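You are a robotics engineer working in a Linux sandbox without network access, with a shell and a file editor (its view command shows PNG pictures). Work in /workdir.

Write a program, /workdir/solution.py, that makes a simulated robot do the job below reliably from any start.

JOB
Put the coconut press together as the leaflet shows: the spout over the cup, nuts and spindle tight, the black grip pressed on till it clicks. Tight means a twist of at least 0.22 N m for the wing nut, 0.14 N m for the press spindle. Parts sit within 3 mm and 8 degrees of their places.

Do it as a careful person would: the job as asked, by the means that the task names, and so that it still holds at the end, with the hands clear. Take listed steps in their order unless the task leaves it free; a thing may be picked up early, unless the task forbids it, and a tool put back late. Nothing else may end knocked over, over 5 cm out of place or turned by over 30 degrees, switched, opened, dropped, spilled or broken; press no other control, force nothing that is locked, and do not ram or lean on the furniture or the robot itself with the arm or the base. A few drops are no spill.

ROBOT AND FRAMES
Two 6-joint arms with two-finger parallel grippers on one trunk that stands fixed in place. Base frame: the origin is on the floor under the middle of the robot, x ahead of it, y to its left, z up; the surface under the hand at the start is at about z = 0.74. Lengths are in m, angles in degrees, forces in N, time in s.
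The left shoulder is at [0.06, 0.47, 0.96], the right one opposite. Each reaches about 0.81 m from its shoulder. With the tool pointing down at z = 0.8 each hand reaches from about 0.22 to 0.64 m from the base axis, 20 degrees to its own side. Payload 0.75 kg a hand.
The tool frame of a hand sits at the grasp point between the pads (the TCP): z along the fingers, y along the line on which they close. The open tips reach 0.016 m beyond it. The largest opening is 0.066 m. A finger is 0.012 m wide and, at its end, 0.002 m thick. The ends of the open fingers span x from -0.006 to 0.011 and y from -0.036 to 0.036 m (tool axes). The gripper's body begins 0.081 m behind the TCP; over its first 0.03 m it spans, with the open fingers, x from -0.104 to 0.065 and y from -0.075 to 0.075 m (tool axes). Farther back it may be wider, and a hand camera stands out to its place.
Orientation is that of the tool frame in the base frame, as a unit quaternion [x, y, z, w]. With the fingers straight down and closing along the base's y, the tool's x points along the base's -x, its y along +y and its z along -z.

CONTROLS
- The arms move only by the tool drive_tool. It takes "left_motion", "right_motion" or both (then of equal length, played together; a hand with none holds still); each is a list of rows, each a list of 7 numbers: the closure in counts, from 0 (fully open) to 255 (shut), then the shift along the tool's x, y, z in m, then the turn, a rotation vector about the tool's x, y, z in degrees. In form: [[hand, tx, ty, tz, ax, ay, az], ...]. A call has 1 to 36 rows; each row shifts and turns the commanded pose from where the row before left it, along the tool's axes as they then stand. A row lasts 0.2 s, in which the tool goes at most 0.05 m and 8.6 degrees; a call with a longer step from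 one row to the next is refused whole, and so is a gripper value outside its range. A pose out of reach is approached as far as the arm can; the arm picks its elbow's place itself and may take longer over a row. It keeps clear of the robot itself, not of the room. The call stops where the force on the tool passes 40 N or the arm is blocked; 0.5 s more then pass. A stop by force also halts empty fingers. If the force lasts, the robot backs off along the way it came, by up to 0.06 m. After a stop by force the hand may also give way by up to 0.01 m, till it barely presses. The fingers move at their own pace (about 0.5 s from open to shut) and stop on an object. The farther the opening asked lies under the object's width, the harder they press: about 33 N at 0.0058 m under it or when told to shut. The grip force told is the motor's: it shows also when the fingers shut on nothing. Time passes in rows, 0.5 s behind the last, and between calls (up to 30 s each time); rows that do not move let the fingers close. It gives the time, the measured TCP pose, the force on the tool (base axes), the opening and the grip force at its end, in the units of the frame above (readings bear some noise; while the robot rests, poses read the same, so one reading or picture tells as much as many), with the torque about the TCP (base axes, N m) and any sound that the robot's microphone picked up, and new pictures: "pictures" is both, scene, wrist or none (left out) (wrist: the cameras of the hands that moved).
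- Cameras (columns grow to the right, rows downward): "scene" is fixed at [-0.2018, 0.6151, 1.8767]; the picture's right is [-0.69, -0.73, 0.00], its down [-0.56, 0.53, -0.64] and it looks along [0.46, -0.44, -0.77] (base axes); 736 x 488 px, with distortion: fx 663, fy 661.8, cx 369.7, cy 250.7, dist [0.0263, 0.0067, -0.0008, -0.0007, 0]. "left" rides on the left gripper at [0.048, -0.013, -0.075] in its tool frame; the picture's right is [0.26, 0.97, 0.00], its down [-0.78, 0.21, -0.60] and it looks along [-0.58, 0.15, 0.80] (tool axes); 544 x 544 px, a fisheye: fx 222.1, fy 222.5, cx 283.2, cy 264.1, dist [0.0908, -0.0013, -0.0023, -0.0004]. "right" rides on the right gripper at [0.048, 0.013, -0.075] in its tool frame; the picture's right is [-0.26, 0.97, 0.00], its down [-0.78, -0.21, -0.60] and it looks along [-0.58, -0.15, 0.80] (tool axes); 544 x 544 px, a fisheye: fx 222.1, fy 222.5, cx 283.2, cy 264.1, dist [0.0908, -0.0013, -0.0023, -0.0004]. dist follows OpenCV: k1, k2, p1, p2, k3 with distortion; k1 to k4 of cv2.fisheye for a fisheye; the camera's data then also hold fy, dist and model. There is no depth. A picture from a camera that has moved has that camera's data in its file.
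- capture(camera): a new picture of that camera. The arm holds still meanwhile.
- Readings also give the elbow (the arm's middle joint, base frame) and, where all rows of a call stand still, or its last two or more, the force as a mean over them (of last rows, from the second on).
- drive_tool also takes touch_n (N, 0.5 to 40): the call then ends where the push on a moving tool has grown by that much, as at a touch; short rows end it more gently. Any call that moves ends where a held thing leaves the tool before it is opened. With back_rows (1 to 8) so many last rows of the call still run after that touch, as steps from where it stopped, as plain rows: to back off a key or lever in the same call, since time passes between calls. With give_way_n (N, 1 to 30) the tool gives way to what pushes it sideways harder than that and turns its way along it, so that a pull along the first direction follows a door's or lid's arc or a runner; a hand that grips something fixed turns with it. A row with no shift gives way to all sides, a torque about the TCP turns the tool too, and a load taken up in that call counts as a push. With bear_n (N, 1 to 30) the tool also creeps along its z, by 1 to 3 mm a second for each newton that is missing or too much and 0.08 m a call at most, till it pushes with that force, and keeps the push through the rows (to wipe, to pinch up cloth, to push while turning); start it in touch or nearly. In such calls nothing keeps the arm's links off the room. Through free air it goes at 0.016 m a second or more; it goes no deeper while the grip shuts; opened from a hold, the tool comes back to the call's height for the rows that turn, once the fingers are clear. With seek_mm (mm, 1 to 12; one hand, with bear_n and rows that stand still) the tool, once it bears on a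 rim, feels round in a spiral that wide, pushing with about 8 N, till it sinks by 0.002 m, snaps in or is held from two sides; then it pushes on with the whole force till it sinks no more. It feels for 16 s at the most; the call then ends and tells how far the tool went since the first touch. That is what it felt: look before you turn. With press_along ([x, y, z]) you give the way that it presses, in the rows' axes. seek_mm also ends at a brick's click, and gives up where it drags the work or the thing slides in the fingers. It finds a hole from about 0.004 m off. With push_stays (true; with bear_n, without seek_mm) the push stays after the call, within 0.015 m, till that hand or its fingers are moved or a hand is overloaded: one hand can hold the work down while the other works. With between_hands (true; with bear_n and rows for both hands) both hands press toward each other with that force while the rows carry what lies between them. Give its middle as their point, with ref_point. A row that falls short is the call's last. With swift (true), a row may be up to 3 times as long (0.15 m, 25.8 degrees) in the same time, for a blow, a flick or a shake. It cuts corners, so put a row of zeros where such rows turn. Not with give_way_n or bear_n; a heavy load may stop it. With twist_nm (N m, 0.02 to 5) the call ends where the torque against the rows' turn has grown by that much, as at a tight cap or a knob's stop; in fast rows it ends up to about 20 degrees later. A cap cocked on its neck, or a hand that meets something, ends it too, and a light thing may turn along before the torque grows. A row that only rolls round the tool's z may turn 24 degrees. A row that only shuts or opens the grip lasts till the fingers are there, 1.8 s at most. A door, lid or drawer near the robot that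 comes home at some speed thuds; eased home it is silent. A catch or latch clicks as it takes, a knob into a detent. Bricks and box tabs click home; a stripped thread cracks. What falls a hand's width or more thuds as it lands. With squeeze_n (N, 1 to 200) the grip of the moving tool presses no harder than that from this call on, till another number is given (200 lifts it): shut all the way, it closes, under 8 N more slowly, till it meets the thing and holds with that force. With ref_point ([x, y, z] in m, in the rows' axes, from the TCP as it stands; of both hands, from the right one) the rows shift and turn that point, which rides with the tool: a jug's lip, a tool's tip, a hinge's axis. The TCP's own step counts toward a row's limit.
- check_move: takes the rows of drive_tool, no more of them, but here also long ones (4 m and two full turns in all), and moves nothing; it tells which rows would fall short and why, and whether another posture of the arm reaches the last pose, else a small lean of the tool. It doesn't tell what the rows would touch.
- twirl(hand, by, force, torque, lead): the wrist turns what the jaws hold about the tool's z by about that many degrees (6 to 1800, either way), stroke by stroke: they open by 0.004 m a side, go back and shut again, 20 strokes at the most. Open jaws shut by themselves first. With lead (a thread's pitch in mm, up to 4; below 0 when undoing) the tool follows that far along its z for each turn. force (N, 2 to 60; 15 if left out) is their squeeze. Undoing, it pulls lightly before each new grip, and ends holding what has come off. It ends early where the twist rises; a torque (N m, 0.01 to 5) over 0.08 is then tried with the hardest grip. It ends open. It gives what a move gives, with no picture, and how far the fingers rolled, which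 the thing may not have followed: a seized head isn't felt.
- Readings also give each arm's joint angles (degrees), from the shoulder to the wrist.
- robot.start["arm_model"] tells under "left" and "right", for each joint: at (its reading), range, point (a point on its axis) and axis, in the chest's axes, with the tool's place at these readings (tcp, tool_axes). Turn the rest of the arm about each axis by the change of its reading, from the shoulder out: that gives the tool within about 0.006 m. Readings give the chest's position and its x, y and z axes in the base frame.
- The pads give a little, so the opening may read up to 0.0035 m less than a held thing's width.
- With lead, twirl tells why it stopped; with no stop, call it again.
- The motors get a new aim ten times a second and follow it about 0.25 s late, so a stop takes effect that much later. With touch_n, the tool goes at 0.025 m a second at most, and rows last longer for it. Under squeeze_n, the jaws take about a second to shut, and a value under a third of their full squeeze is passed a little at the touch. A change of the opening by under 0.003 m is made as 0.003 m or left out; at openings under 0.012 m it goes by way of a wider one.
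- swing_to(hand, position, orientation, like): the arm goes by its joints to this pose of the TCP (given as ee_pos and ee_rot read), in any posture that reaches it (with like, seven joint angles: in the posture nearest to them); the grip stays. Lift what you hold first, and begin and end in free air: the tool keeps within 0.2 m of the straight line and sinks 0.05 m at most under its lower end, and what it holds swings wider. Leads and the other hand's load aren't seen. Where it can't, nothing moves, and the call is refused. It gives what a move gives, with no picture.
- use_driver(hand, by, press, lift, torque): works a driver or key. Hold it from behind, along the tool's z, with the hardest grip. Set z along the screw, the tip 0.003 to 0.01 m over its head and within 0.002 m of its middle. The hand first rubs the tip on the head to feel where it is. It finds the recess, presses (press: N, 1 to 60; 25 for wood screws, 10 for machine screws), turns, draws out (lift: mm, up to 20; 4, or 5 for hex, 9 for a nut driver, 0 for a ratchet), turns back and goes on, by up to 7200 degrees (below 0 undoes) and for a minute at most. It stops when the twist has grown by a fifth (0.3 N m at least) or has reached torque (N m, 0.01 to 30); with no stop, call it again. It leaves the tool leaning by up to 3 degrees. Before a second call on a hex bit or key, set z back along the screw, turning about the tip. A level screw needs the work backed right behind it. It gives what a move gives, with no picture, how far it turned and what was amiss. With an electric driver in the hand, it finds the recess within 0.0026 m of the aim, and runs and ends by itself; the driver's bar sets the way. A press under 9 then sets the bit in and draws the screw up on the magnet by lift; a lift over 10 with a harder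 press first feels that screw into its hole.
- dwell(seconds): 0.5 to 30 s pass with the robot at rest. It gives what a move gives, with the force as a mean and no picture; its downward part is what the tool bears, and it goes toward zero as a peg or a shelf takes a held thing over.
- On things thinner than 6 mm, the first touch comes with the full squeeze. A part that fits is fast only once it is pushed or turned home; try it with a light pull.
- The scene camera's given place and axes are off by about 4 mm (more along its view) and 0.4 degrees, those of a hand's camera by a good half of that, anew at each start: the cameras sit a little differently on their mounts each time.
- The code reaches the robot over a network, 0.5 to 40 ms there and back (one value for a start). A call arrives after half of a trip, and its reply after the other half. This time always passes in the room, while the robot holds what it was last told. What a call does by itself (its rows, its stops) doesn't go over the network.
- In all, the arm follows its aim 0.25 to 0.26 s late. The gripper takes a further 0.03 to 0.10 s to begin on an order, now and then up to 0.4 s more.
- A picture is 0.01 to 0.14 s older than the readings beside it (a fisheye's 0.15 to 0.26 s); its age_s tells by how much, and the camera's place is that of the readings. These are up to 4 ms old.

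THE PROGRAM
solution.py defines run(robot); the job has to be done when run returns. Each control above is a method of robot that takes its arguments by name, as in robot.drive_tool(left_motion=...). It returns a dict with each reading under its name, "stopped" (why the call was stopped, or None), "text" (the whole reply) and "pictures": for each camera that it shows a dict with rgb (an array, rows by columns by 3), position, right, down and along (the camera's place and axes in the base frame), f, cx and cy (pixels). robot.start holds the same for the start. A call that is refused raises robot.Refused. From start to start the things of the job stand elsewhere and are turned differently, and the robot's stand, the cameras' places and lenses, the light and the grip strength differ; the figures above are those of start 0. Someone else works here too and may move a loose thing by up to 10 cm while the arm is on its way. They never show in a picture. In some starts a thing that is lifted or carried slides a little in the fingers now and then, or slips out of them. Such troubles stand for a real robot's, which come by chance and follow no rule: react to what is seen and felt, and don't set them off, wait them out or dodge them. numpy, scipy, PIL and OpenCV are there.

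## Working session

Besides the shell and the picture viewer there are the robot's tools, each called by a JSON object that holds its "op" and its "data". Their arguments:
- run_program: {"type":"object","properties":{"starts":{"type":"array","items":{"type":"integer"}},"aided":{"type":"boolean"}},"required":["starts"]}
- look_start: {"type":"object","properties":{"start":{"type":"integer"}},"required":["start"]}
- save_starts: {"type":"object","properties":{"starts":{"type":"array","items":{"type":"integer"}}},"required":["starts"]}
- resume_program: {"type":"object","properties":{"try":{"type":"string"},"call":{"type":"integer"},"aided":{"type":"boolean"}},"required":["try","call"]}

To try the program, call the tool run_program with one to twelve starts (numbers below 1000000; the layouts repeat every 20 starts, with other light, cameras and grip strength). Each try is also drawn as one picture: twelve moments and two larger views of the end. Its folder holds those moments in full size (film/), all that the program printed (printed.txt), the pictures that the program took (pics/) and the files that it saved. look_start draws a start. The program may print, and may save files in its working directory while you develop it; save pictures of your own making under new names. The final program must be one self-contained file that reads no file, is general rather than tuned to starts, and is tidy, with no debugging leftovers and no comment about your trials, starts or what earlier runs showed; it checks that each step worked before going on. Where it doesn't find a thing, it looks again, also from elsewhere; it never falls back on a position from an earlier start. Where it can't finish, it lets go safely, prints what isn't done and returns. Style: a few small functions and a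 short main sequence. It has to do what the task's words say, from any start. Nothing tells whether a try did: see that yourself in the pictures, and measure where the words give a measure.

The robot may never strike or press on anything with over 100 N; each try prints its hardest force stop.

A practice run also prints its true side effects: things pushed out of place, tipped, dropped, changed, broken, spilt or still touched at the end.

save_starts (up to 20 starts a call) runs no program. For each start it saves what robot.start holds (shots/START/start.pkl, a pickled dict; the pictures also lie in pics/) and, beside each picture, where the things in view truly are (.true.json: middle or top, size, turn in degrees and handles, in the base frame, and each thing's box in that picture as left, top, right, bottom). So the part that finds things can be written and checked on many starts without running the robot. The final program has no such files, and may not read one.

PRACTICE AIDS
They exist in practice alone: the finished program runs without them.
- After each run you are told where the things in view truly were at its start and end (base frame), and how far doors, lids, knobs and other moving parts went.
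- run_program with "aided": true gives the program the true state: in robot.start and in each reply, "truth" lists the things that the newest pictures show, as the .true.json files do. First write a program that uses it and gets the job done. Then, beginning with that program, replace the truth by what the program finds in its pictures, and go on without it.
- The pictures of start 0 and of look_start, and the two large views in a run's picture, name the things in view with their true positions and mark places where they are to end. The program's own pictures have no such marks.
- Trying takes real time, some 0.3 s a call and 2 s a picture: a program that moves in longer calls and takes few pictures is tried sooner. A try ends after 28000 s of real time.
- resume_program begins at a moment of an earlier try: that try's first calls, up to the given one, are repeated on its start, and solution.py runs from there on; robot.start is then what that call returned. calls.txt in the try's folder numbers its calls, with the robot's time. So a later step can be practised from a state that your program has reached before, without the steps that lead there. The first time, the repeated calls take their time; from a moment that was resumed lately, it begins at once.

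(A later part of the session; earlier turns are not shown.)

View /workdir/tmp/a.png

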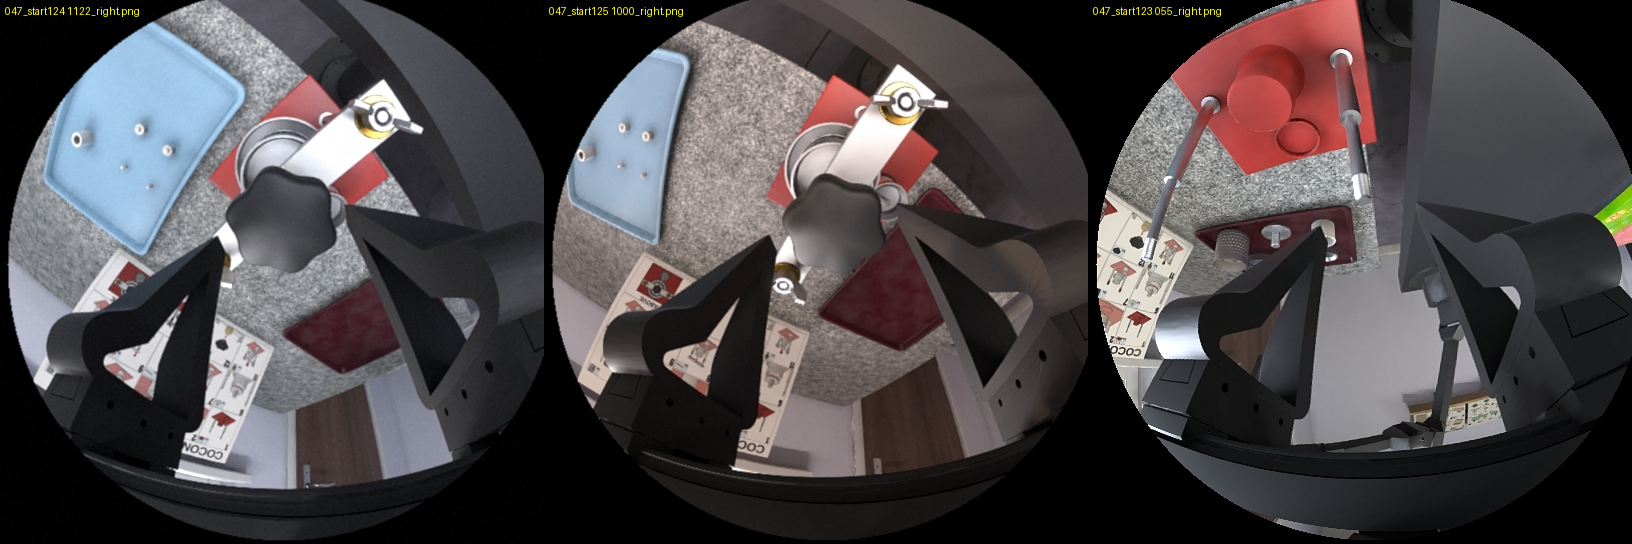

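```bash
cd /workdir; cat p/a_geometry.py p/b_vision.py
```

```text
"""Assembles the coconut press with two arms, guided by the hand cameras.

Every thing is a small edge model that is fitted to the pictures. One Kalman filter holds the things' poses
together with the errors of the arms' readings, so that each picture also calibrates the arm that took it.
The frame is drawn within reach of both arms; then the parts go on in the leaflet's order (see run, at the end).
Poses are 4 x 4 matrices in the base frame, in metres and radians.
"""
import cv2
import numpy as np
from scipy.linalg import block_diag
from scipy.ndimage import maximum_filter
from scipy.optimize import linear_sum_assignment
from scipy.signal import fftconvolve
from scipy.spatial import ConvexHull, KDTree
from scipy.spatial.transform import Rotation

X, Y, Z = np.eye(3)
MM, DEG = 0.001, np.pi / 180
TABLE = 0.74
inv, norm = np.linalg.inv, np.linalg.norm


class Trouble(Exception):
    """A step has not worked."""


# ---------------------------------------------------------------- poses

def turn(vector):
    """The matrix of a rotation vector."""
    return cv2.Rodrigues(np.asarray(vector, float))[0]


def pose(place=(0, 0, 0), axes=None):
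    T = np.eye(4)
    T[:3, 3] = place
    if axes is not None:
        T[:3, :3] = axes
    return T


def flat(x=0.0, y=0.0, z=0.0, yaw=0.0):
    return pose((x, y, z), turn(Z * yaw))


def turns(step, whole=2 * np.pi):
    """Turns about the upright; a step of 0 stands for a round thing."""
    return [flat(yaw=yaw) for yaw in np.arange(0, max(whole - 1e-6, 1e-6), step or 15 * DEG)]


def raised(T, height):
    return pose(Z * height) @ T


def backed(T, distance):
    return T @ pose(-Z * distance)


def apply(T, points):
    return np.asarray(points, float) @ T[:3, :3].T + T[:3, 3]


def nudge(T, d):
    """T shifted and turned by the six numbers d, in its own axes."""
    return T @ pose(d[:3], turn(d[3:]))


def between(A, B):
    """The six numbers by which A has to be nudged to give B."""
    D = inv(A) @ B
    return np.r_[D[:3, 3], Rotation.from_matrix(D[:3, :3]).as_rotvec()]


def yaw_of(T):
    return np.arctan2(T[1, 0] - T[0, 1], T[0, 0] + T[1, 1])


def tilt_of(T):
    return np.arccos(min(1.0, abs(T[2, 2])))


def wrapped(angle, period=2 * np.pi):
    return (angle + period / 2) % period - period / 2


def unit(v):
    return v / (norm(v, axis=-1, keepdims=True) + 1e-12)


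def spread(mm, deg):
    """Six numbers: a length for the three shifts and an angle for the three turns."""
    return np.r_[np.ones(3) * mm * MM, np.ones(3) * deg * DEG]


def pointing(place, yaw=0.0, lean=0.0):
    """A tool pose: fingers down, the camera facing along yaw, the tips leaning that way by lean."""
    return pose(place, turn(Z * yaw) @ turn(Y * (np.pi - lean)))


# ---------------------------------------------------------------- the arms' links

UPPER, FORE, HAND, BEND = 0.30594, 0.3, 0.1997, np.arctan2(0.06, 0.3)
LOWEST, HIGHEST = np.radians([[-170, -100, 24, -170, 8, -170], [170, 66, 174, 170, 122, 170]])


def tool_at(shoulder, q):
    """The tool's pose at the six joint angles q."""
    base = turn(Z * q[0])
    forearm = base @ turn(Y * (q[1] + q[2]))
    axes = forearm @ turn(Z * q[3]) @ turn(Y * q[4]) @ turn(Z * q[5])
    elbow = shoulder + base @ turn(Y * (q[1] + BEND))[:, 2] * UPPER
    return pose(elbow + forearm[:, 2] * FORE + axes[:, 2] * HAND, axes)


def point_slope(q, point):
    """How a point that rides with the tool moves with each joint."""
    return np.array([apply(tool_at(0, q + d) - tool_at(0, q), point) for d in 1e-6 * np.eye(6)]).T / 1e-6


def joints_for(shoulder, T):
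    """The joint angles for a tool pose; the elbow comes out straight where the pose is too far."""
    wrist = T[:3, 3] - T[:3, 2] * HAND - shoulder
    bend = np.arccos(min(1.0, (wrist @ wrist - UPPER ** 2 - FORE ** 2) / (2 * UPPER * FORE)))
    waist = np.arctan2(wrist[1], wrist[0])
    upper = np.arctan2(norm(wrist[:2]), wrist[2]) - np.arctan2(FORE * np.sin(bend), UPPER + FORE * np.cos(bend))
    M = (turn(Z * waist) @ turn(Y * (upper + bend))).T @ T[:3, :3]
    return np.array([waist, upper - BEND, bend + BEND, np.arctan2(M[1, 2], M[0, 2]),
                     np.arccos(np.clip(M[2, 2], -1, 1)), np.arctan2(M[2, 1], -M[2, 0])])


from a_geometry import *
# ---------------------------------------------------------------- pictures and edge models

class View:
    """One fisheye picture: its lens and its colour layers."""

    def __init__(self, pic):
        self.pic = pic
        rgb = pic["rgb"].astype(np.float32)
        lum = rgb.mean(2)
        grey = (np.ptp(rgb, axis=2) < 0.3 * lum) & (lum > 70) & (rgb.max(2) < 245)
        white = np.median(rgb[grey] / lum[grey, None], 0) if grey.sum() > 500 else np.ones(3)
        self.rgb = rgb = (rgb / white).astype(np.float32)
        layers = np.dstack([rgb.mean(2), rgb[..., 0] - rgb[..., 1], rgb[..., 2] - rgb[..., 1]])
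        self.layers = cv2.GaussianBlur(layers, (0, 0), 0.6)

    def pixels(self, Q):
        """Where points given in the camera's axes show."""
        pic, k = self.pic, self.pic["dist"]
        r = np.hypot(Q[..., 0], Q[..., 1]) + 1e-12
        a = np.arctan2(r, Q[..., 2])
        s = a * np.polyval([k[3], k[2], k[1], k[0], 1], a * a) / r
        return np.stack([pic["f"] * Q[..., 0] * s + pic["cx"], pic["fy"] * Q[..., 1] * s + pic["cy"]], -1)

    def inside(self, uv, margin=4):
        h, w = self.rgb.shape[:2]
        u, v = uv[..., 0], uv[..., 1]
        return ((np.hypot(u - self.pic["cx"], v - self.pic["cy"]) < 272 - margin)
                & (u > margin) & (v > margin) & (u < w - margin) & (v < min(h, 440) - margin))

    def at(self, image, uv):
        """The image's values at these pixels."""
        shape = uv.shape[:-1]
        flat_uv = uv.reshape(-1, 2).astype(np.float32)
        count = len(flat_uv)
        grid = np.resize(flat_uv, (count // 1000 + 1, 1000, 2))
        out = cv2.remap(image, grid, None, cv2.INTER_CUBIC, borderMode=cv2.BORDER_REPLICATE)
        return out.reshape((-1,) + image.shape[2:])[:count].reshape(shape + image.shape[2:])


# An edge's kind says what is greater on its inner side than on its outer side.
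LIGHT, DARK, RED, UNRED, BLUE, UNBLUE, ANY = range(7)


def along_line(a, b, count):
    return a + np.outer((np.arange(count) + 0.5) / count, b - a)


def hull_hides(eye, rays, last, faces):
    """Which rays from eye enter a convex solid before the share last of their length."""
    rate = rays @ faces[:, :3].T
    t = -(faces[:, :3] @ eye + faces[:, 3] + 5e-5) / rate
    enter, leave = np.where(rate < 0, t, -np.inf).max(1), np.where(rate >= 0, t, np.inf).min(1)
    return (enter < leave) & (enter < last) & (leave > 0)


def band_hides(eye, rays, last, x, y, r0, z0, r1, z1):
    """Which rays from eye cross a flat or conical ring before the share last of their length."""
    e, (dx, dy, dz) = eye - [x, y, 0], rays.T
    if z0 == z1:
        t = (z0 - e[2]) / dz
        r = np.hypot(e[0] + t * dx, e[1] + t * dy)
        return (t > 0) & (t < last) & (r >= min(r0, r1)) & (r < max(r0, r1) - 1e-5)
    slope = (r1 - r0) / (z1 - z0)
    r = r0 - 2e-5 + slope * (e[2] - z0)
    a, b = dx ** 2 + dy ** 2 - (slope * dz) ** 2, rays[:, :2] @ e[:2] - r * slope * dz
    t = (np.outer([-1, 1], np.sqrt(b * b - a * (e[:2] @ e[:2] - r * r))) - b) / a
    z = e[2] + t * dz
    return np.any((t > 0) & (t < last) & (z > min(z0, z1)) & (z < max(z0, z1)), 0)


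class Shape:
    """A rigid thing as edges to look for and solids that hide what lies behind them."""

    stance, spout = np.eye(4), None

    def __init__(self, step=0.003):
        self.step = step
        self.fixed, self.creases, self.tubes, self.walls = [], [], [], []
        self.bands, self.hulls = [], []

    def line(self, a, b, kind, weight=1.0, facing=None):
        """A straight edge; seen from above, its inner side is on the left of the way from a to b."""
        a, b = np.array(a, float), np.array(b, float)
        n = max(2, int(norm(b - a) / self.step))
        self.fixed.append((along_line(a, b, n), np.tile(unit(b - a), (n, 1)), kind, weight, facing))
        return self

    def circle(self, r, z, kind, weight=1.0, at=(0, 0), facing=None):
        """A level circle; with facing, only its side toward the camera (1) or away from it (-1) counts."""
        n = max(16, int(2 * np.pi * r / self.step))
        a = (np.arange(n) + 0.5) * 2 * np.pi / n
        out = np.c_[np.cos(a), np.sin(a), 0 * a]
        self.fixed.append((out * r + [at[0], at[1], z], np.cross(Z, out), kind, weight, facing))
        return self

    def wall(self, r0, z0, r1, z1, kind, weight=1.0, at=(0, 0)):
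        """The two outlines of an upright round wall."""
        self.walls.append((np.array([at[0], at[1], 0.0]), r0, z0, r1, z1, kind, weight))
        return self

    def lathe(self, profile, at=(0, 0)):
        """A round solid, given by radii and heights."""
        self.bands += [(at[0], at[1], *a, *b) for a, b in zip(profile, profile[1:])]
        return self

    def box(self, low, high):
        return self.hull([(x, y, z) for x in (low[0], high[0]) for y in (low[1], high[1]) for z in (low[2], high[2])])

    def hull(self, corners, kind=None, pairs=()):
        """A convex solid; the edges between the given pairs of corners count where they are its outline."""
        corners = np.array(corners, float)
        self.hulls.append(ConvexHull(corners).equations)
        for i, j in pairs:
            n = max(2, int(norm(corners[j] - corners[i]) / self.step))
            self.creases.append((along_line(corners[i], corners[j], n), corners, kind))
        return self

    def edges(self, eye):
        """Points, tangents, kinds and weights of the edges, for a camera at eye."""
        out = []
        for P, T, kind, weight, facing in self.fixed:
            keep = np.ones(len(P), bool)
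            if facing is not None:
                keep = np.sum(unit(eye - P) * np.cross(T, Z), 1) * facing > (0.05 if facing > 0 else -0.05)
            out.append((P[keep], T[keep], kind, weight))
        for P, corners, kind in self.creases:
            way = unit(P[-1] - P[0])
            side = (corners - P[0]) @ unit(np.cross(way, eye - P[0]))
            if side.max() < 1e-4 or side.min() > -1e-4:
                out.append((P, np.tile(way * -np.sign(side.sum()), (len(P), 1)), kind, 1))
        for P, T, r, kind, weight in self.tubes:
            out.append((P + r * unit(np.cross(T, eye - P)), T, kind, weight))
        for wall in self.walls:
            out += self._outlines(eye, *wall)
        points, tangents, kinds, weights = zip(*out)
        counts = [len(P) for P in points]
        return np.vstack(points), np.vstack(tangents), np.repeat(kinds, counts), np.repeat(np.float64(weights), counts)

    def _outlines(self, eye, centre, r0, z0, r1, z1, kind, weight):
        e, slope = eye - centre, (r1 - r0) / (z1 - z0)
        cos = (r0 + slope * (e[2] - z0)) / (np.hypot(e[0], e[1]) + 1e-9)
        n = max(2, int((z1 - z0) / self.step))
        for side in (1, -1) if abs(cos) <= 0.8 else ():
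            a = np.arctan2(e[1], e[0]) + side * np.arccos(cos)
            way = np.array([np.cos(a), np.sin(a), 0])
            low, high = centre + way * r0 + Z * z0, centre + way * r1 + Z * z1
            yield along_line(low, high, n), np.tile(side * unit(high - low), (n, 1)), kind, weight

    def skin(self, step=0.01):
        """Points spread over the round solids and along the fixed edges."""
        points = [P[::int(step / self.step)] for P, *_ in self.fixed]
        for x, y, r0, z0, r1, z1 in self.bands:
            for r, z in np.linspace((r0, z0), (r1, z1), int(np.hypot(r1 - r0, z1 - z0) / step) + 2):
                a = np.linspace(0, 2 * np.pi, int(2 * np.pi * r / step) + 4)[1:]
                points.append(np.c_[x + r * np.cos(a), y + r * np.sin(a), z + 0 * a])
        return np.vstack(points)

    def hides(self, eye, P, slack=0.002):
        """Which of the points P are hidden from eye by this thing."""
        rays, hidden = P - eye, np.zeros(len(P), bool)
        last = 1 - slack / norm(rays, axis=1)
        with np.errstate(divide="ignore", invalid="ignore"):
            for faces in self.hulls:
                hidden |= hull_hides(eye, rays, last, faces)
            for band in self.bands:
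                hidden |= band_hides(eye, rays, last, *band)
        return hidden


class Tipped:
    """The shape of a round thing with this profile (mm) that lies on its side; stance is its pose then."""

    step, spout = 0.002, None

    def __init__(self, profile, kind):
        profile = MM * np.array(profile)
        self.upright = Shape(self.step).lathe([(0, 0), *profile, (0, profile[-1, 1])]).circle(*profile[0], ANY)
        for low, high in zip(profile, profile[1:]):
            self.upright.circle(*high, ANY)
            if high[1] > low[1]:
                self.upright.wall(*low, *high, kind)
        radius, height = profile.max(0)
        self.stance = pose((0, height / 2, radius), turn(X * np.pi / 2))

    def edges(self, eye):
        P, tangent, kind, weight = self.upright.edges(apply(inv(self.stance), eye))
        return apply(self.stance, P), tangent @ self.stance[:3, :3].T, kind, weight

    def hides(self, eye, P):
        return self.upright.hides(apply(inv(self.stance), eye), apply(inv(self.stance), P))

    def skin(self):
        return apply(self.stance, self.upright.skin())


def visible_edges(view, shape, T, others=()):
    """The edges of a thing at T (camera's axes) that show beside the other things, and what share of it they are."""
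    eye = inv(T)[:3, 3]
    P, tangent, kind, weight = shape.edges(eye)
    Q, facing = apply(T, P), ~shape.hides(eye, P)
    keep = facing & view.inside(view.pixels(Q))
    for other, place in others:
        back = inv(place)
        keep &= ~other.hides(back[:3, 3], apply(back, Q))
    return P[keep], tangent[keep], kind[keep], weight[keep], keep.sum() / max(1, facing.sum())


def edge_lines(view, T, P, tangent):
    """Pixels, outward normals and lengths in pixels for each metre of edge points."""
    uv = view.pixels(apply(T, P))
    way = (view.pixels(apply(T, P + 1e-5 * tangent)) - uv) / 1e-5
    length = norm(way, axis=-1)
    return uv, np.stack([-way[..., 1], way[..., 0]], -1) / length[..., None], length


def contrast(view, uv, normal, kind):
    """How strongly the picture shows an edge of this kind at uv, relative to the light there."""
    a, b = view.at(view.layers, uv - 0.6 * normal), view.at(view.layers, uv + 0.6 * normal)
    d = a - b
    choices = [d[..., 0], -d[..., 0], d[..., 1], -d[..., 1], d[..., 2], -d[..., 2],
               np.sqrt(d[..., 0] ** 2 + 0.3 * d[..., 1] ** 2 + 0.3 * d[..., 2] ** 2)]
    return np.choose(np.broadcast_to(kind, d.shape[:-1]), choices), (a[..., 0] + b[..., 0]) / 2


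def edge_candidates(view, uv, normal, kind, reach):
    """For each edge point the offsets along its normal at which the picture has such an edge, and their worth."""
    offsets = np.arange(-reach - 1, reach + 1.01, 0.5)
    sideways = np.array([-1, 0, 1])[:, None] * np.c_[normal[:, 1], -normal[:, 0]][:, None, None]
    grid = uv[:, None, None] + offsets[:, None, None] * normal[:, None, None] + sideways
    c, lum = contrast(view, grid, normal[:, None, None], kind[:, None, None])
    c, lum = c.mean(2), lum.mean(2)
    left, mid, right = c[:, :-2], c[:, 1:-1], c[:, 2:]
    peak = (mid > left) & (mid >= right) & (mid > 1.5)
    strength = np.where(peak, mid / (lum[:, 1:-1] + 40), 0)
    place = offsets[1:-1] + 0.25 * (left - right) / np.minimum(left - 2 * mid + right, -1e-6)
    best = np.argsort(-strength, 1)[:, :max(2, int(reach / 2.5))]
    strength = np.take_along_axis(strength, best, 1)
    return np.where(strength > 0, np.take_along_axis(place, best, 1), 1e3), strength ** 2 / (strength ** 2 + 0.05 ** 2)


class Fit:
    """The pose of a thing in the camera's axes, fitted to its edges near a guess."""

    def __init__(self, view, shape, guess, cov, others=(), riders=(), start=None):
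        root = np.linalg.cholesky(cov)
        self.T, self.cov = guess if start is None else start, cov
        self.score = self.shown = self.size = 0.0
        for stage in range(0 if start is None else 1, 3):
            blockers = list(others) + [(s, self.T @ place) for s, place in riders]
            P, tangent, kind, weight, shown = visible_edges(view, shape, self.T, blockers)
            if len(P) < 8:
                return
            uv, normal, length = edge_lines(view, self.T, P, tangent)
            weight = weight * np.minimum(1, length * shape.step / 3)
            J = np.stack([np.sum((view.pixels(apply(nudge(self.T, d), P)) - uv) * normal, 1) / 1e-5
                          for d in 1e-5 * np.eye(6)], 1)
            A = J @ root
            now = np.linalg.solve(root, between(guess, self.T))
            wide = np.clip(2.5 * np.percentile(norm(A, axis=1), 80), 3, 45)
            span = wide if stage == 0 else min(wide, 7 - 2 * stage)
            offset, worth = edge_candidates(view, uv, normal, kind, np.ceil(span))
            starts = self._starts(A, offset, worth, weight) if stage == 0 else np.zeros((1, 6))
            widths = [w for w in (8, 5, 3, 2, 1.5, 1, 0.8, 0.7, 0.7) if w <= max(1, span / 3)]
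            step, match, hold = self._settle(A, offset, worth, weight, now, starts, widths)
            self.T = nudge(self.T, root @ step)
        self.score, self.shown, self.size = np.sum(weight * match) / weight.sum(), shown, weight.sum() / shown
        self.cov = root @ inv(np.eye(6) + A.T @ (hold[:, None] * A)) @ root.T

    def merit(self):
        """The score, lowered where only a part of the thing shows."""
        return self.score - 0.5 * (1 - self.shown) ** 2

    def support(self):
        """The merit, counting the more the more edges the shape has in the picture."""
        return (self.merit() - 0.12) * self.size

    @staticmethod
    def _starts(A, offset, worth, weight):
        """The most promising of many poses spread as widely as the guess is unsure."""
        tries = np.random.default_rng(0).normal(size=(3000, 6))
        tries[0] = 0
        some = slice(None, None, len(A) // 150 + 1)
        width = np.clip(0.3 * np.median(norm(A, axis=1)), 0.8, 4)
        miss = (offset[some] - (tries @ A[some].T)[..., None]).astype(np.float32)
        score = (worth[some] * np.exp(-0.5 * (miss / width) ** 2)).max(2) @ weight[some]
        return tries[np.argsort(-score)[:24]]

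    @staticmethod
    def _settle(A, offset, worth, weight, now, steps, widths):
        """Refines these steps by ever stricter least squares; gives the best, how its edges match and hold it."""
        trust = weight * min(1.0, 60 / weight.sum()) / 0.5 ** 2
        for width in widths:
            miss = offset - (steps @ A.T)[..., None]
            pull = worth / (1 + (miss / (1.5 * width)) ** 2) ** 2
            pick = pull.argmax(2)[..., None]
            match = np.take_along_axis(pull, pick, 2)[..., 0]
            aim = np.take_along_axis(np.broadcast_to(offset, miss.shape), pick, 2)[..., 0]
            hold = match * trust / max(1, width) ** 2
            H = np.einsum("kn,ni,nj->kij", hold, A, A, optimize=True) + np.eye(6)
            steps = np.linalg.solve(H, ((hold * aim) @ A - now)[..., None])[..., 0]
        best = np.argmax(match @ trust * 0.25 - 0.5 * np.sum((now + steps) ** 2, 1))
        return steps[best], match[best], hold[best]


def spout_turn(view, shape, T):
    """The turn that lays the spout of a thing at T (camera's axes) on the one streak beside its rim, or None."""
    trials = turns(2 * DEG)
    colour = view.at(view.layers, view.pixels(np.array([apply(T @ trial, shape.spout[2:]) for trial in trials])))
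    pale = sum(np.roll(colour[..., 0] - colour[..., 1], shift, 0) for shift in (-1, 0, 1)) / 3
    sides = np.array([np.roll(pale, shift, 0) for shift in (-4, 4)])
    streak = np.percentile(np.maximum(pale - sides.max(0), sides.min(0) - pale) / (colour[..., 0] + 40), 35, axis=1)
    rival = np.roll(streak, -streak.argmax())[8:-7].max()
    return trials[streak.argmax()] if streak.max() > max(0.1, 2 * rival) else None


def table_grid(xs, ys, z):
    return np.stack(np.meshgrid(xs, ys, [z], indexing="ij"), -1)[:, :, 0]


def edge_field(view, uv, kind):
    """The edges of a kind over a grid of pixels as complex numbers, and the power of their direction in them."""
    image = cv2.GaussianBlur(view.at(view.layers, uv), (0, 0), 0.7)
    dx, dy = np.gradient(image, axis=(0, 1))
    slope = (dx + 1j * dy) / (image[..., :1] + 40) * view.inside(uv)[..., None]
    if kind == ANY:
        return (slope ** 2).sum(2) / ((abs(slope) ** 2).sum(2) + 0.03 ** 2), 2
    return (-1) ** kind * slope[..., kind // 2] / np.hypot(abs(slope[..., kind // 2]), 0.03), 1


def likely_places(view, camera, shape, foot, region, yaws, cell):
    """Scores and poses, the best first, at which the picture shows the upper edges of a shape standing at foot."""
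    P, tangent, kind, weight = shape.edges(Z)
    shown = ~shape.hides(Z, P) & (abs(tangent[:, 2]) < 0.5)
    P, kind, weight = P[shown], kind[shown], weight[shown] / weight[shown].sum()
    spots, inward, levels = P @ [1, 1j, 0] / cell, tangent[shown] @ [1j, -1, 0], np.round(P[:, 2] / (3 * cell))
    rim = int(abs(spots).max()) + 2
    xs, ys = (np.arange(low - rim * cell, high + rim * cell, cell) for low, high in region)
    grid = table_grid(xs, ys, foot)
    score = np.zeros((len(yaws), len(xs) - 2 * rim, len(ys) - 2 * rim))
    for level, sort in set(zip(levels, kind)):
        here = (levels == level) & (kind == sort)
        field, power = edge_field(view, view.pixels(apply(inv(camera), grid + Z * P[here, 2].mean())), sort)
        for layer, spin in zip(score, np.exp(1j * np.array(yaws))):
            at, kernel = np.round(spots[here] * spin), np.zeros((2 * rim + 1,) * 2, complex)
            index = rim - at.real.astype(int), rim - at.imag.astype(int)
            np.add.at(kernel, index, weight[here] * np.conj(inward[here] * spin) ** power)
            layer += fftconvolve(field, kernel, "valid").real
    peaks = np.argwhere(score == maximum_filter(score, (5, 7, 7), mode=("wrap", "nearest", "nearest")))
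    peaks = peaks[np.argsort(-score[tuple(peaks.T)])]
    return [(score[k, i, j], flat(xs[i + rim], ys[j + rim], foot, yaws[k])) for k, i, j in peaks[:20]]
```

```bash
cd /workdir; cat p/c_shapes.py p/d_world.py
```

```text
from b_vision import *
# ---------------------------------------------------------------- the things' shapes

def finger_outline(gap):
    shape = Shape(1.2 * MM)
    corners = MM * np.array([(8.8, 0.12, 16.4), (-1.1, 0.12, 16.4), (8.8, 1.76, 16.4), (-1.1, 1.76, 16.4),
                             (13.5, 3.2, -8.8), (13.9, 12.45, -8.8), (-24.2, 6.44, -48), (-24.2, 12, -48)])
    window = MM * np.array([(2.5, 2.0, -3), (-13.3, 6.4, -48), (10.6, 5.8, -42)])
    for side in (1, -1):
        shape.hull((corners + Y * gap / 2) * [1, side, 1], ANY, [(0, 1), (0, 2), (0, 4), (2, 5), (1, 6)])
        apex, *feet = (window + Y * gap / 2) * [1, side, 1]
        for foot in feet:
            shape.line(apex, foot, ANY, 0.6)
    return shape


def finger_bulk(gap):
    shape = Shape()
    blade = [(9.7, -0.7, 17), (-2, -0.7, 17), (9.7, 2.6, 17), (-2, 2.6, 17),
             (20, 5, -34), (20, 25, -34), (-26, 5.6, -50), (-26, 14, -50)]
    knuckle = [(x, y, z) for y in (5.5, 25)
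               for x, z in ((19, -33), (25, -44), (26, -56), (-24, -50), (-24, -75), (24, -75))]
    for side in (1, -1):
        for part in (blade, knuckle):
            shape.hull((np.array(part) * MM + Y * gap / 2) * [1, side, 1])
    return shape


def frame_shape():
    shape = Shape(0.003)
    corners = np.array([[-1, -1], [1, -1], [1, 1], [-1, 1], [-1, -1]]) * [0.1, 0.09]
    for a, b in zip(corners, corners[1:]):
        shape.line([*a, 0.0092], [*b, 0.0092], RED, facing=-1).line([*a, 0.0063], [*b, 0.0063], RED, facing=1)
    shape.circle(0.0277, 0.0722, LIGHT, at=(0, 0.03)).lathe([(0, 0.0722), (0.0277, 0.0722), (0.0285, 0)], (0, 0.03))
    shape.step = 0.0015
    for at in ((-0.075, 0.03), (0.075, 0.03)):
        for radius, z, kind in ((0.01125, 0.0155, UNRED), (0.0071, 0.1348, LIGHT), (0.00306, 0.204, LIGHT)):
            shape.circle(radius, z, kind, at=at)
        shape.wall(0.0069, 0.016, 0.0069, 0.134, ANY, 0.5, at).wall(0.0039, 0.135, 0.0039, 0.202, ANY, 0.5, at)
        shape.lathe(MM * np.array([(0, 204), (3.06, 204), (3.9, 202), (3.9, 134.8), (7.1, 134.8), (6.9, 0)]), at)
    shape.circle(0.0268, 0.0168, DARK, at=(0, -0.053), facing=-1).circle(0.028, 0.0168, LIGHT, at=(0, -0.053), facing=1)
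    shape.step = 0.003
    return shape


def tray_shape():
    shape, points, tangents = Shape(0.005), [], []
    arc = (np.arange(7) + 0.5) / 7 * np.pi / 2
    for quarter in range(4):
        u, v = (0.114, 0.149) if quarter % 2 == 0 else (0.149, 0.114)
        t, axes = np.arange(0.0025 - v, v, 0.005), turn(Z * quarter * np.pi / 2)
        points += [np.c_[u + 0.018 + 0 * t, t, 0.014 + 0 * t] @ axes.T,
                   np.c_[u + 0.018 * np.cos(arc), v + 0.018 * np.sin(arc), 0.014 + 0 * arc] @ axes.T]
        tangents += [np.tile(Y, (len(t), 1)) @ axes.T, np.c_[-np.sin(arc), np.cos(arc), 0 * arc] @ axes.T]
    shape.tubes.append((np.vstack(points), np.vstack(tangents), 0.003, ANY, 1))
    return shape


def tray_rim(place):
    return apply(place, tray_shape().tubes[0][0])


def vessel(outer, inner, height, floor, step):
    shape = Shape(step).circle(outer, height, LIGHT).circle(inner, height, DARK).circle(inner, floor, ANY, 0.5)
    shape.wall(outer, 0, outer, height, ANY, 0.7).circle(outer, 0.0005, ANY, 0.7)
    return shape.lathe([(outer, 0), (outer, height), (inner, height), (inner, floor), (0, floor)])


def strainer_shape():
    shape = Shape(0.002).circle(0.0266, 0.024, LIGHT).circle(0.0243, 0.024, DARK)
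    shape.circle(0.0194, 0.0156, DARK).circle(0.0194, 0.003, LIGHT, 0.5)
    return shape.lathe(MM * np.array([(21, 0), (21, 15), (26.6, 24), (24.3, 24), (19.4, 15.6), (19.4, 3), (0, 3)]))


def pan_shape():
    shape = Shape(0.003).circle(0.052, 0.028, LIGHT).circle(0.0497, 0.028, DARK)
    shape.circle(0.0383, 0.0127, ANY, 0.5).circle(0.0515, 0.0103, ANY, 0.5)
    shape.spout = np.linspace((0, -0.053, 0.0155), (0, -0.075, 0.0142), 12)
    shape.tubes += [(shape.spout, np.tile(-Y * side, (12, 1)), 0.005, UNRED, 3) for side in (1, -1)]
    shape.line((-0.0025, -0.0787, 0.0138), (0.0025, -0.0787, 0.0138), ANY)
    return shape.lathe(MM * np.array([(0, 10.3), (51.5, 10.3), (52, 28), (49.7, 28), (49.5, 12.3), (0, 12.3)]))


def plunger_shape():
    shape = Shape(0.002).circle(0.032, 0.006, LIGHT).circle(0.0085, 0.038, ANY).circle(0.0085, 0.006, ANY)
    shape.wall(0.0085, 0.006, 0.0085, 0.038, ANY)
    return shape.lathe(MM * np.array([(32, 0), (32, 6), (8.5, 6), (8.5, 38), (0, 38)]))


def spacer_shape():
    shape = Shape(0.0015).circle(0.0093, 0.04, ANY).circle(0.0046, 0.0394, DARK).circle(0.0093, 0, DARK)
    shape.wall(0.0093, 0, 0.0093, 0.04, DARK)
    return shape.lathe(MM * np.array([(9.3, 0), (9.3, 40), (6, 40), (4.6, 39.4)]))


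def bar_shape():
    shape = Shape(0.003)
    corners = np.array([[-1, -1], [1, -1], [1, 1], [-1, 1], [-1, -1]]) * [0.094, 0.015]
    for a, b in zip(corners, corners[1:]):
        shape.line([*a, 0.014], [*b, 0.014], ANY)
    shape.step = 0.0015
    for x, radius in ((-0.075, 0.00465), (0, 0.0065), (0.075, 0.00465)):
        shape.circle(radius, 0.014, DARK, at=(x, 0))
    shape.step = 0.003
    return shape.box((-0.094, -0.015, 0), (0.094, 0.015, 0.014))


def washer_shape():
    shape = Shape(0.0015).circle(0.0127, 0.004, ANY).circle(0.00455, 0.004, ANY)
    shape.circle(0.0127, 0, ANY, facing=1).circle(0.00455, 0, ANY)
    return shape.lathe(MM * np.array([(12.7, 0), (12.7, 4), (4.55, 4), (4.55, 0)]))


def nut_shape():
    shape = Shape(0.001).circle(0.0083, 0.0116, LIGHT).circle(0.0046, 0.0116, DARK)
    shape.circle(0.0082, 0.0005, ANY, 0.5, facing=1).wall(0.0082, 0, 0.0083, 0.0116, ANY, 0.5)
    wing = [(5.7, 11.6), (11.7, 22), (19.5, 22), (20.1, 11.7), (11.9, 3), (8, 2.3)]
    for side in (1, -1):
        faces = [MM * np.array([(side * x, y, z) for x, z in wing]) for y in (-1.6, 1.6)]
        for face in faces:
            for a, b, weight in zip(face, face[1:], (1, 1, 0.5, 0.5, 0.5)):
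                shape.line(a, b, ANY, weight)
        shape.line(faces[0][2], faces[1][2], ANY).hull(np.vstack(faces))
    return shape.lathe([(0.0082, 0), (0.0083, 0.0116), (0.0046, 0.0116)])


def spindle_shape():
    shape = Shape(0.0015).circle(0.0146, 0.047, UNBLUE, facing=-1).circle(0.0146, 0.028, UNBLUE, facing=1)
    shape.circle(0.0034, 0.06, ANY).circle(0.0048, 0.0493, ANY).circle(0.0132, 0.0493, ANY, 0.5, facing=1)
    shape.wall(0.0146, 0.028, 0.0146, 0.047, UNBLUE).wall(0.0048, 0.0493, 0.0048, 0.058, ANY)
    profile = [(14.6, 28), (14.6, 47), (13.2, 49.3), (4.8, 49.3), (4.8, 58.5), (3.4, 60), (0, 60)]
    return shape.lathe(MM * np.array(profile))


def star_shape():
    def outline(a, z):
        radius = 0.0246 - 0.0019 * np.cos(6 * a)
        return np.c_[radius * np.cos(a), radius * np.sin(a), z + 0 * a]

    shape, a = Shape(0.002), (np.arange(78) + 0.5) / 78 * 2 * np.pi
    for z, facing in ((0.0265, -1), (0.0158, 1)):
        shape.fixed.append((outline(a, z), unit(outline(a + 1e-4, z) - outline(a, z)), DARK, 1, facing))
    return shape.lathe(MM * np.array([(10, 0), (10, 16), (20, 16), (20, 26.5), (0, 26.5)]))


from c_shapes import *
# ---------------------------------------------------------------- what is known

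class Belief:
    """One Kalman filter over all corrections: the errors of the arms' readings and of the things' poses."""

    def __init__(self):
        self.x, self.P = np.zeros(0), np.zeros((0, 0))

    def add(self, sigma):
        self.x, self.P = np.r_[self.x, 0 * sigma], block_diag(self.P, np.diag(sigma ** 2))
        return np.arange(len(self.x) - len(sigma), len(self.x))

    def fade(self, slots, keep, sigma):
        """Forgets all but the share keep of what is known about these numbers."""
        self.x[slots] *= keep
        self.P[slots] *= keep
        self.P[:, slots] *= keep
        self.P[slots, slots] += (1 - keep ** 2) * sigma ** 2

    def predict(self, function, slots):
        """The pose that the function gives, how it changes with each correction, and its covariance."""
        T, slope = function(), np.zeros((6, len(self.x)))
        for i in slots:
            self.x[i] += 1e-6
            slope[:, i] = between(T, function()) / 1e-6
            self.x[i] -= 1e-6
        return T, slope, slope @ self.P @ slope.T + np.diag(spread(0.15, 0.05) ** 2)

    def learn(self, slope, before, change, after):
        """Takes in that a predicted pose has turned out changed, its covariance shrinking from before to after."""
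        gain = self.P @ slope.T @ inv(before)
        self.x += gain @ change
        self.P -= gain @ (before - after) @ gain.T
        self.P = (self.P + self.P.T) / 2


class Thing:
    """Something that stands on the table, or rides on another thing or on a hand."""

    def __init__(self, belief, name, shape):
        self.belief, self.name, self.shape = belief, name, shape
        self.own, self.parent, self.rest = belief.add(np.zeros(6)), None, None

    def put(self, parent, rest, sigma):
        self.parent, self.rest = parent, rest
        self.belief.fade(self.own, 0.0, sigma)

    def scatter(self, sigma, about=None):
        """The covariance of shifts and turns by sigma, in its own axes or in those of a pose on its parent."""
        L = self.local()
        about = L if about is None else about
        J = np.stack([between(L, nudge(about, d) @ inv(about) @ L) for d in 1e-6 * np.eye(6)], 1) / 1e-6 * sigma
        return J @ J.T

    def loosen(self, sigma, about=None):
        """Allows for the thing having been pushed since it was last seen."""
        self.belief.P[np.ix_(self.own, self.own)] += self.scatter(sigma, about)

    def local(self):
        return nudge(self.rest, self.belief.x[self.own])

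    def pose(self):
        return self.parent.pose() @ self.local() if self.parent else self.local()

    def slots(self):
        return set(self.own) | (self.parent.slots() if self.parent else set())


def standing(mm, deg):
    """How unsure the pose of a thing is that stands level at a known height."""
    return np.array([mm * MM, mm * MM, 0.3 * MM, 0.05 * DEG, 0.05 * DEG, deg * DEG])


# ---------------------------------------------------------------- an arm

OPEN = 0.0659
PLAY = np.radians([0.12, 0.6, 0.25, 0.1, 0.1, 0.1])
LOCAL_ERROR = spread(0.7, 0.25)
STIFFNESS = np.array([1.25, 3.0, 2.0, 1.2, 2.0, 0.15]) / DEG
ROW = spread(1000, 1)


class Arm:
    """Moves the true tool to poses, making up for the errors of the readings and for the joints' friction."""

    def __init__(self, robot, side, belief):
        self.robot, self.side, self.belief = robot, side, belief
        self.shoulder = np.add(robot.start["chest position"], robot.start["arm_model"][side]["point"][1])
        self.joint_slots = belief.add(np.radians([2, 2, 2, 2, 2, 2, 1, 1, 1]))
        self.stand_slots, self.local_slots = belief.add(spread(2, 0.3)), belief.add(LOCAL_ERROR)
        self.closure, self.heard = 0, ""
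        self.take_in(robot.start)
        self.aim, self.lag = self.q.copy(), np.zeros(6)
        self.camera = Thing(belief, side + " camera", None)
        pic = robot.start["pictures"][side]
        axes = Rotation.from_matrix(np.array([pic["right"], pic["down"], pic["along"]]).T).as_matrix()
        self.camera.put(self, inv(self.read) @ pose(pic["position"], axes), spread(2.5, 0.25))

    def take_in(self, reply):
        self.reply, self.gap = reply, reply[self.side + "_finger_gap"]
        self.read = pose(reply[self.side + "_ee_pos"], Rotation.from_quat(reply[self.side + "_ee_rot"]).as_matrix())
        self.q = joints_for(self.shoulder, self.read)

    def force(self):
        return np.array(self.reply[self.side + "_ft_force"])

    def twist(self):
        return self.reply[self.side + "_wrist_torque"][2]

    def slots(self):
        return {*self.joint_slots, *self.stand_slots, *self.local_slots}

    def joint_errors(self, q):
        """Each joint's offset, and the sag of the three that bear weight."""
        e = self.belief.x[self.joint_slots]
        hand = np.sin(q[1] + q[2] + q[4])
        fore = np.sin(q[1] + q[2]) + 0.5 * hand
        return e[:6] + [0, e[6] * (np.sin(q[1] + BEND) + 0.6 * fore), e[7] * fore, 0, e[8] * hand, 0]

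    def stand(self):
        return nudge(pose(self.shoulder), self.belief.x[self.stand_slots])

    def pose(self):
        return nudge(self.stand() @ tool_at(0, self.q + self.joint_errors(self.q)), self.belief.x[self.local_slots])

    def reading_for(self, T):
        """The joint readings at which the true tool has this pose."""
        true = joints_for(0, inv(self.stand()) @ T @ inv(nudge(np.eye(4), self.belief.x[self.local_slots])))
        return true - self.joint_errors(true - self.joint_errors(true))

    def reaches(self, T, bent=0.0):
        q = self.reading_for(T)
        return bool(np.all(q > LOWEST) and np.all(q < HIGHEST) and q[2] > bent)

    def call(self, tool, **arguments):
        self.take_in(getattr(self.robot, tool)(**arguments))
        self.heard += self.reply.get("heard", "")
        stopped = self.reply["stopped"] or ("out of reach" in self.reply["text"] and "it fell short")
        if stopped or tool != "drive_tool":
            self.aim, self.lag = self.q.copy(), np.zeros(6)
        return stopped

    def drive(self, steps, pictures="none", **options):
        rows = [[self.closure, *map(float, step)] for step in steps]
        return self.call("drive_tool", **{self.side + "_motion": rows}, pictures=pictures, **options)

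    def follow(self, path, **options):
        """Plays a path of joint angles; where a joint turns back, its command first crosses the friction's play."""
        steps, last, before = [], self.q, self.q
        for q in path:
            lag = np.clip(self.lag + (q - last) / (0.02 * DEG), -1, 1)
            aim = self.aim + q - last + (lag - self.lag) * PLAY
            steps.append(between(tool_at(0, self.aim), tool_at(0, aim)) / ROW)
            self.aim, self.lag, last = aim, lag, q
        for first in range(0, len(steps), 34):
            stopped = self.drive(steps[first:first + 34] + [np.zeros(6)], **options)
            if stopped:
                return stopped
        followed = (abs(last - before) > 0.05 * DEG) & ((self.q - before) * self.lag > 0.12 * DEG)
        self.lag = np.where(followed, self.lag, np.clip(self.lag + (last - self.q) / PLAY, -1, 1))

    def line(self, start, end, pace):
        """Joint angles along a straight line, eased at both ends, in rows of at most pace."""
        A, B = tool_at(self.shoulder, start), tool_at(self.shoulder, end)
        turning = max(abs(end - start)[5], norm(between(A, B)[3:])) + 0.3 * abs(end - start)[3]
        count = int(1.6 * max(norm(B[:3, 3] - A[:3, 3]) / pace, turning / (min(6.5, 400 * pace) * DEG))) + 2
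        path = []
        for share in (1 - np.cos(np.pi * np.arange(1, count + 1) / count)) / 2:
            q = start + share * (end - start)
            straight = pose(A[:3, 3] + share * (B[:3, 3] - A[:3, 3]), tool_at(0, q)[:3, :3])
            path.append(q + wrapped(joints_for(self.shoulder, straight) - q))
        return path

    def lines_through(self, poses, pace):
        way = between(self.pose(), poses[-1])
        self.belief.fade(self.local_slots, np.exp(-norm(way[:3]) / 0.4 - norm(way[3:]) / 3), LOCAL_ERROR)
        if not all(self.reaches(T) for T in poses):
            raise Trouble(f"the {self.side} hand cannot reach {poses[-1][:3, 3].round(3)}")
        stops = [self.q] + [self.reading_for(T) for T in poses]
        return [q for start, end in zip(stops, stops[1:]) for q in self.line(start, end, pace)]

    def glide(self, goal, pace=0.035, **options):
        """One straight move; tells why it was stopped, if it was."""
        return self.follow(self.lines_through([goal], pace), **options)

    def spring(self, q, force):
        """By how much the joints' commands have to lie beyond q for the tool to push with a force."""
        return point_slope(q, np.zeros(3)).T @ force / STIFFNESS

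    def preload(self, offset):
        """Sets the joints' commands this far beyond their readings, to begin or to end a push."""
        aims = [tool_at(0, q) for q in np.linspace(self.aim, self.q + offset, 6)]
        self.aim, self.lag = self.q + offset, np.zeros(6)
        self.drive([between(A, B) / ROW for A, B in zip(aims, aims[1:])])

    def move(self, goal, pace=0.035):
        stopped = self.glide(goal, pace)
        if stopped:
            raise Trouble(f"the {self.side} hand was stopped: {stopped}")

    def inch(self, goal, point, rise, slack=0.0):
        """One small step that takes a point of the tool toward its upright line in the goal pose, and up by rise."""
        miss, step = apply(goal, point) - apply(self.pose(), point), self.reading_for(goal) - self.q
        step[3:] *= abs(step[3:]) > [0.7 * DEG, 0.7 * DEG, 0.25 * DEG]
        slope = point_slope(self.q, point)
        way = np.r_[0.65 * miss[:2], rise] - slope[:, 3:] @ step[3:]
        step[:3] = np.linalg.solve(slope[:, :3], way)
        waist, elbow = np.linalg.solve(slope[:2, [0, 2]], way[:2])
        if abs(way[2] - slope[2, [0, 2]] @ [waist, elbow]) < slack:
            step[:3] = waist, 0, elbow
        step *= abs(step) > 0.03 * DEG
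        self.follow([self.q + share * step for share in (0.5, 0.85, 1)])

    def settle(self, goal, across=0.001, along=0.002, point=(0, 0, 0), swivel=1.0):
        """Corrects what friction has left, till a point of the tool is that near its goal."""
        for _ in range(10):
            miss, turning = apply(goal, point) - apply(self.pose(), point), between(self.pose(), goal)[3:] / DEG
            placed = norm(miss[:2]) < across and abs(miss[2]) < along
            aligned = norm(turning[:2]) < 1.2 and abs(turning[2]) < swivel
            resting = miss[2] < 0 and self.force()[2] > 10
            if placed and aligned or resting:
                return
            if norm(miss) > 0.02 or norm(turning) > 8:
                self.move(goal, 0.015)
            else:
                self.inch(goal, point, 0.8 * miss[2], 0.7 * along)

    def roll(self, angle, rate=24, **options):
        """Turns the last joint alone, by at most rate degrees a row."""
        count = int(abs(angle) / DEG / rate) + 1
        self.aim[5] += angle
        return self.drive([[0, 0, 0, 0, 0, angle / DEG / count]] * count + [np.zeros(6)], **options)

    def open_to(self, gap):
        self.closure = int(np.clip(255 * (1 - gap / OPEN), 0, 255))
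        self.drive([np.zeros(6)])

    def shut(self, force=200):
        self.closure = 255
        self.drive([np.zeros(6)] * 3, squeeze_n=force)


# ---------------------------------------------------------------- looking

class Look:
    """A new picture of a hand's camera, and the fitting of things to it."""

    def __init__(self, arm, things):
        arm.drive([np.zeros(6)], pictures="wrist")
        self.arm, self.camera, self.things, self.belief = arm, arm.camera, things, arm.belief
        self.view = View(arm.reply["pictures"][arm.side])

    def expect(self, thing):
        """The thing's pose in the camera's axes, as the belief predicts it."""
        return self.belief.predict(lambda: inv(self.camera.pose()) @ thing.pose(), self.camera.slots() | thing.slots())

    def in_the_way(self, thing):
        """The fingers and the other things as the camera has them, and what rides on the thing itself."""
        eye = inv(self.camera.pose())
        known = [other for other in self.things if other is not thing and other.rest is not None]
        others = [(other.shape, eye @ other.pose()) for other in known if other.parent is not thing]
        return ([(finger_bulk(self.arm.gap), inv(self.camera.local()))] + others,
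                [(other.shape, other.local()) for other in known if other.parent is thing])

    def find_fingers(self):
        """Learns from the fingers' outline how the camera sits on the hand."""
        guess, slope, cov = self.expect(self.arm)
        fit = Fit(self.view, finger_outline(self.arm.gap), guess, cov)
        if fit.score > 0.5:
            self.belief.learn(slope, cov, between(guess, fit.T), fit.cov)

    def sees(self, thing, least=0.45, start=None):
        """Whether the thing shows where it is thought to be; if so, the belief learns from it."""
        guess, slope, cov = self.expect(thing)
        self.fit = Fit(self.view, thing.shape, guess, cov, *self.in_the_way(thing), start)
        if self.fit.score >= least:
            self.belief.learn(slope, cov, between(guess, self.fit.T), self.fit.cov)
        return self.fit.score >= least

    def tracks(self, thing, slight, far, least, about=None):
        """Sees a thing that has moved slightly since the last look or, if that fits much better, by far more."""
        thing.loosen(slight, about)
        (guess, _, cov), hiding = self.expect(thing), self.in_the_way(thing)
        near = Fit(self.view, thing.shape, guess, cov, *hiding)
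        wide = Fit(self.view, thing.shape, guess, cov + thing.scatter(far, about), *hiding)
        if wide.merit() < max(least, near.merit()) + 0.08:
            return self.sees(thing, least, near.T)
        print("   JUMP", thing.name, "%.2f -> %.2f" % (near.score, wide.score), between(guess, wide.T) / spread(1, 1))  # debug
        thing.loosen(far, about)
        return self.adopt(thing, wide, least)

    def sees_turned(self, thing, least):
        """Sees a thing that may have been turned about its upright axis by any angle."""
        (guess, _, cov), hiding = self.expect(thing), self.in_the_way(thing)
        fits = [(Fit(self.view, thing.shape, guess @ T, cov, *hiding), T) for T in turns(0, thing.period)]
        fit, turned = max(fits, key=lambda pair: pair[0].score)
        thing.rest = thing.rest @ turned
        return self.sees(thing, least, fit.T)

    def search(self, thing, shape, foot, region, yaws, cell, tries):
        """Fits of the thing, in this shape, at its likeliest places in a region, the best first."""
        fits, eye, hiding = [], inv(self.camera.pose()), self.in_the_way(thing)
        for _, place in likely_places(self.view, inv(eye), shape, foot, region, yaws, cell)[:tries]:
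            turned = np.eye(4) if shape.spout is None else spout_turn(self.view, shape, eye @ place)
            if turned is None:
                continue
            place = place @ turned
            cov = self.belief.predict(lambda: inv(self.camera.pose()) @ place, self.camera.slots())[2]
            cov[[0, 1, 5]] = cov[:, [0, 1, 5]] = 0
            fits.append(Fit(self.view, shape, eye @ place, cov + np.diag(standing(1500 * cell, 4) ** 2), *hiding))
            fits[-1].place = flat(*(inv(eye) @ fits[-1].T)[:2, 3], foot, yaw_of(inv(eye) @ fits[-1].T))
        return sorted(fits, key=Fit.merit, reverse=True)

    def adopt(self, thing, fit, least=0.45):
        """Takes in a fit that may lie far from where the thing was thought to be."""
        guess, slope, cov = self.expect(thing)
        fit = Fit(self.view, thing.shape, guess, cov, *self.in_the_way(thing), fit.T)
        self.belief.learn(slope, cov, between(guess, fit.T), cov)
        return self.sees(thing, least, fit.T)
```

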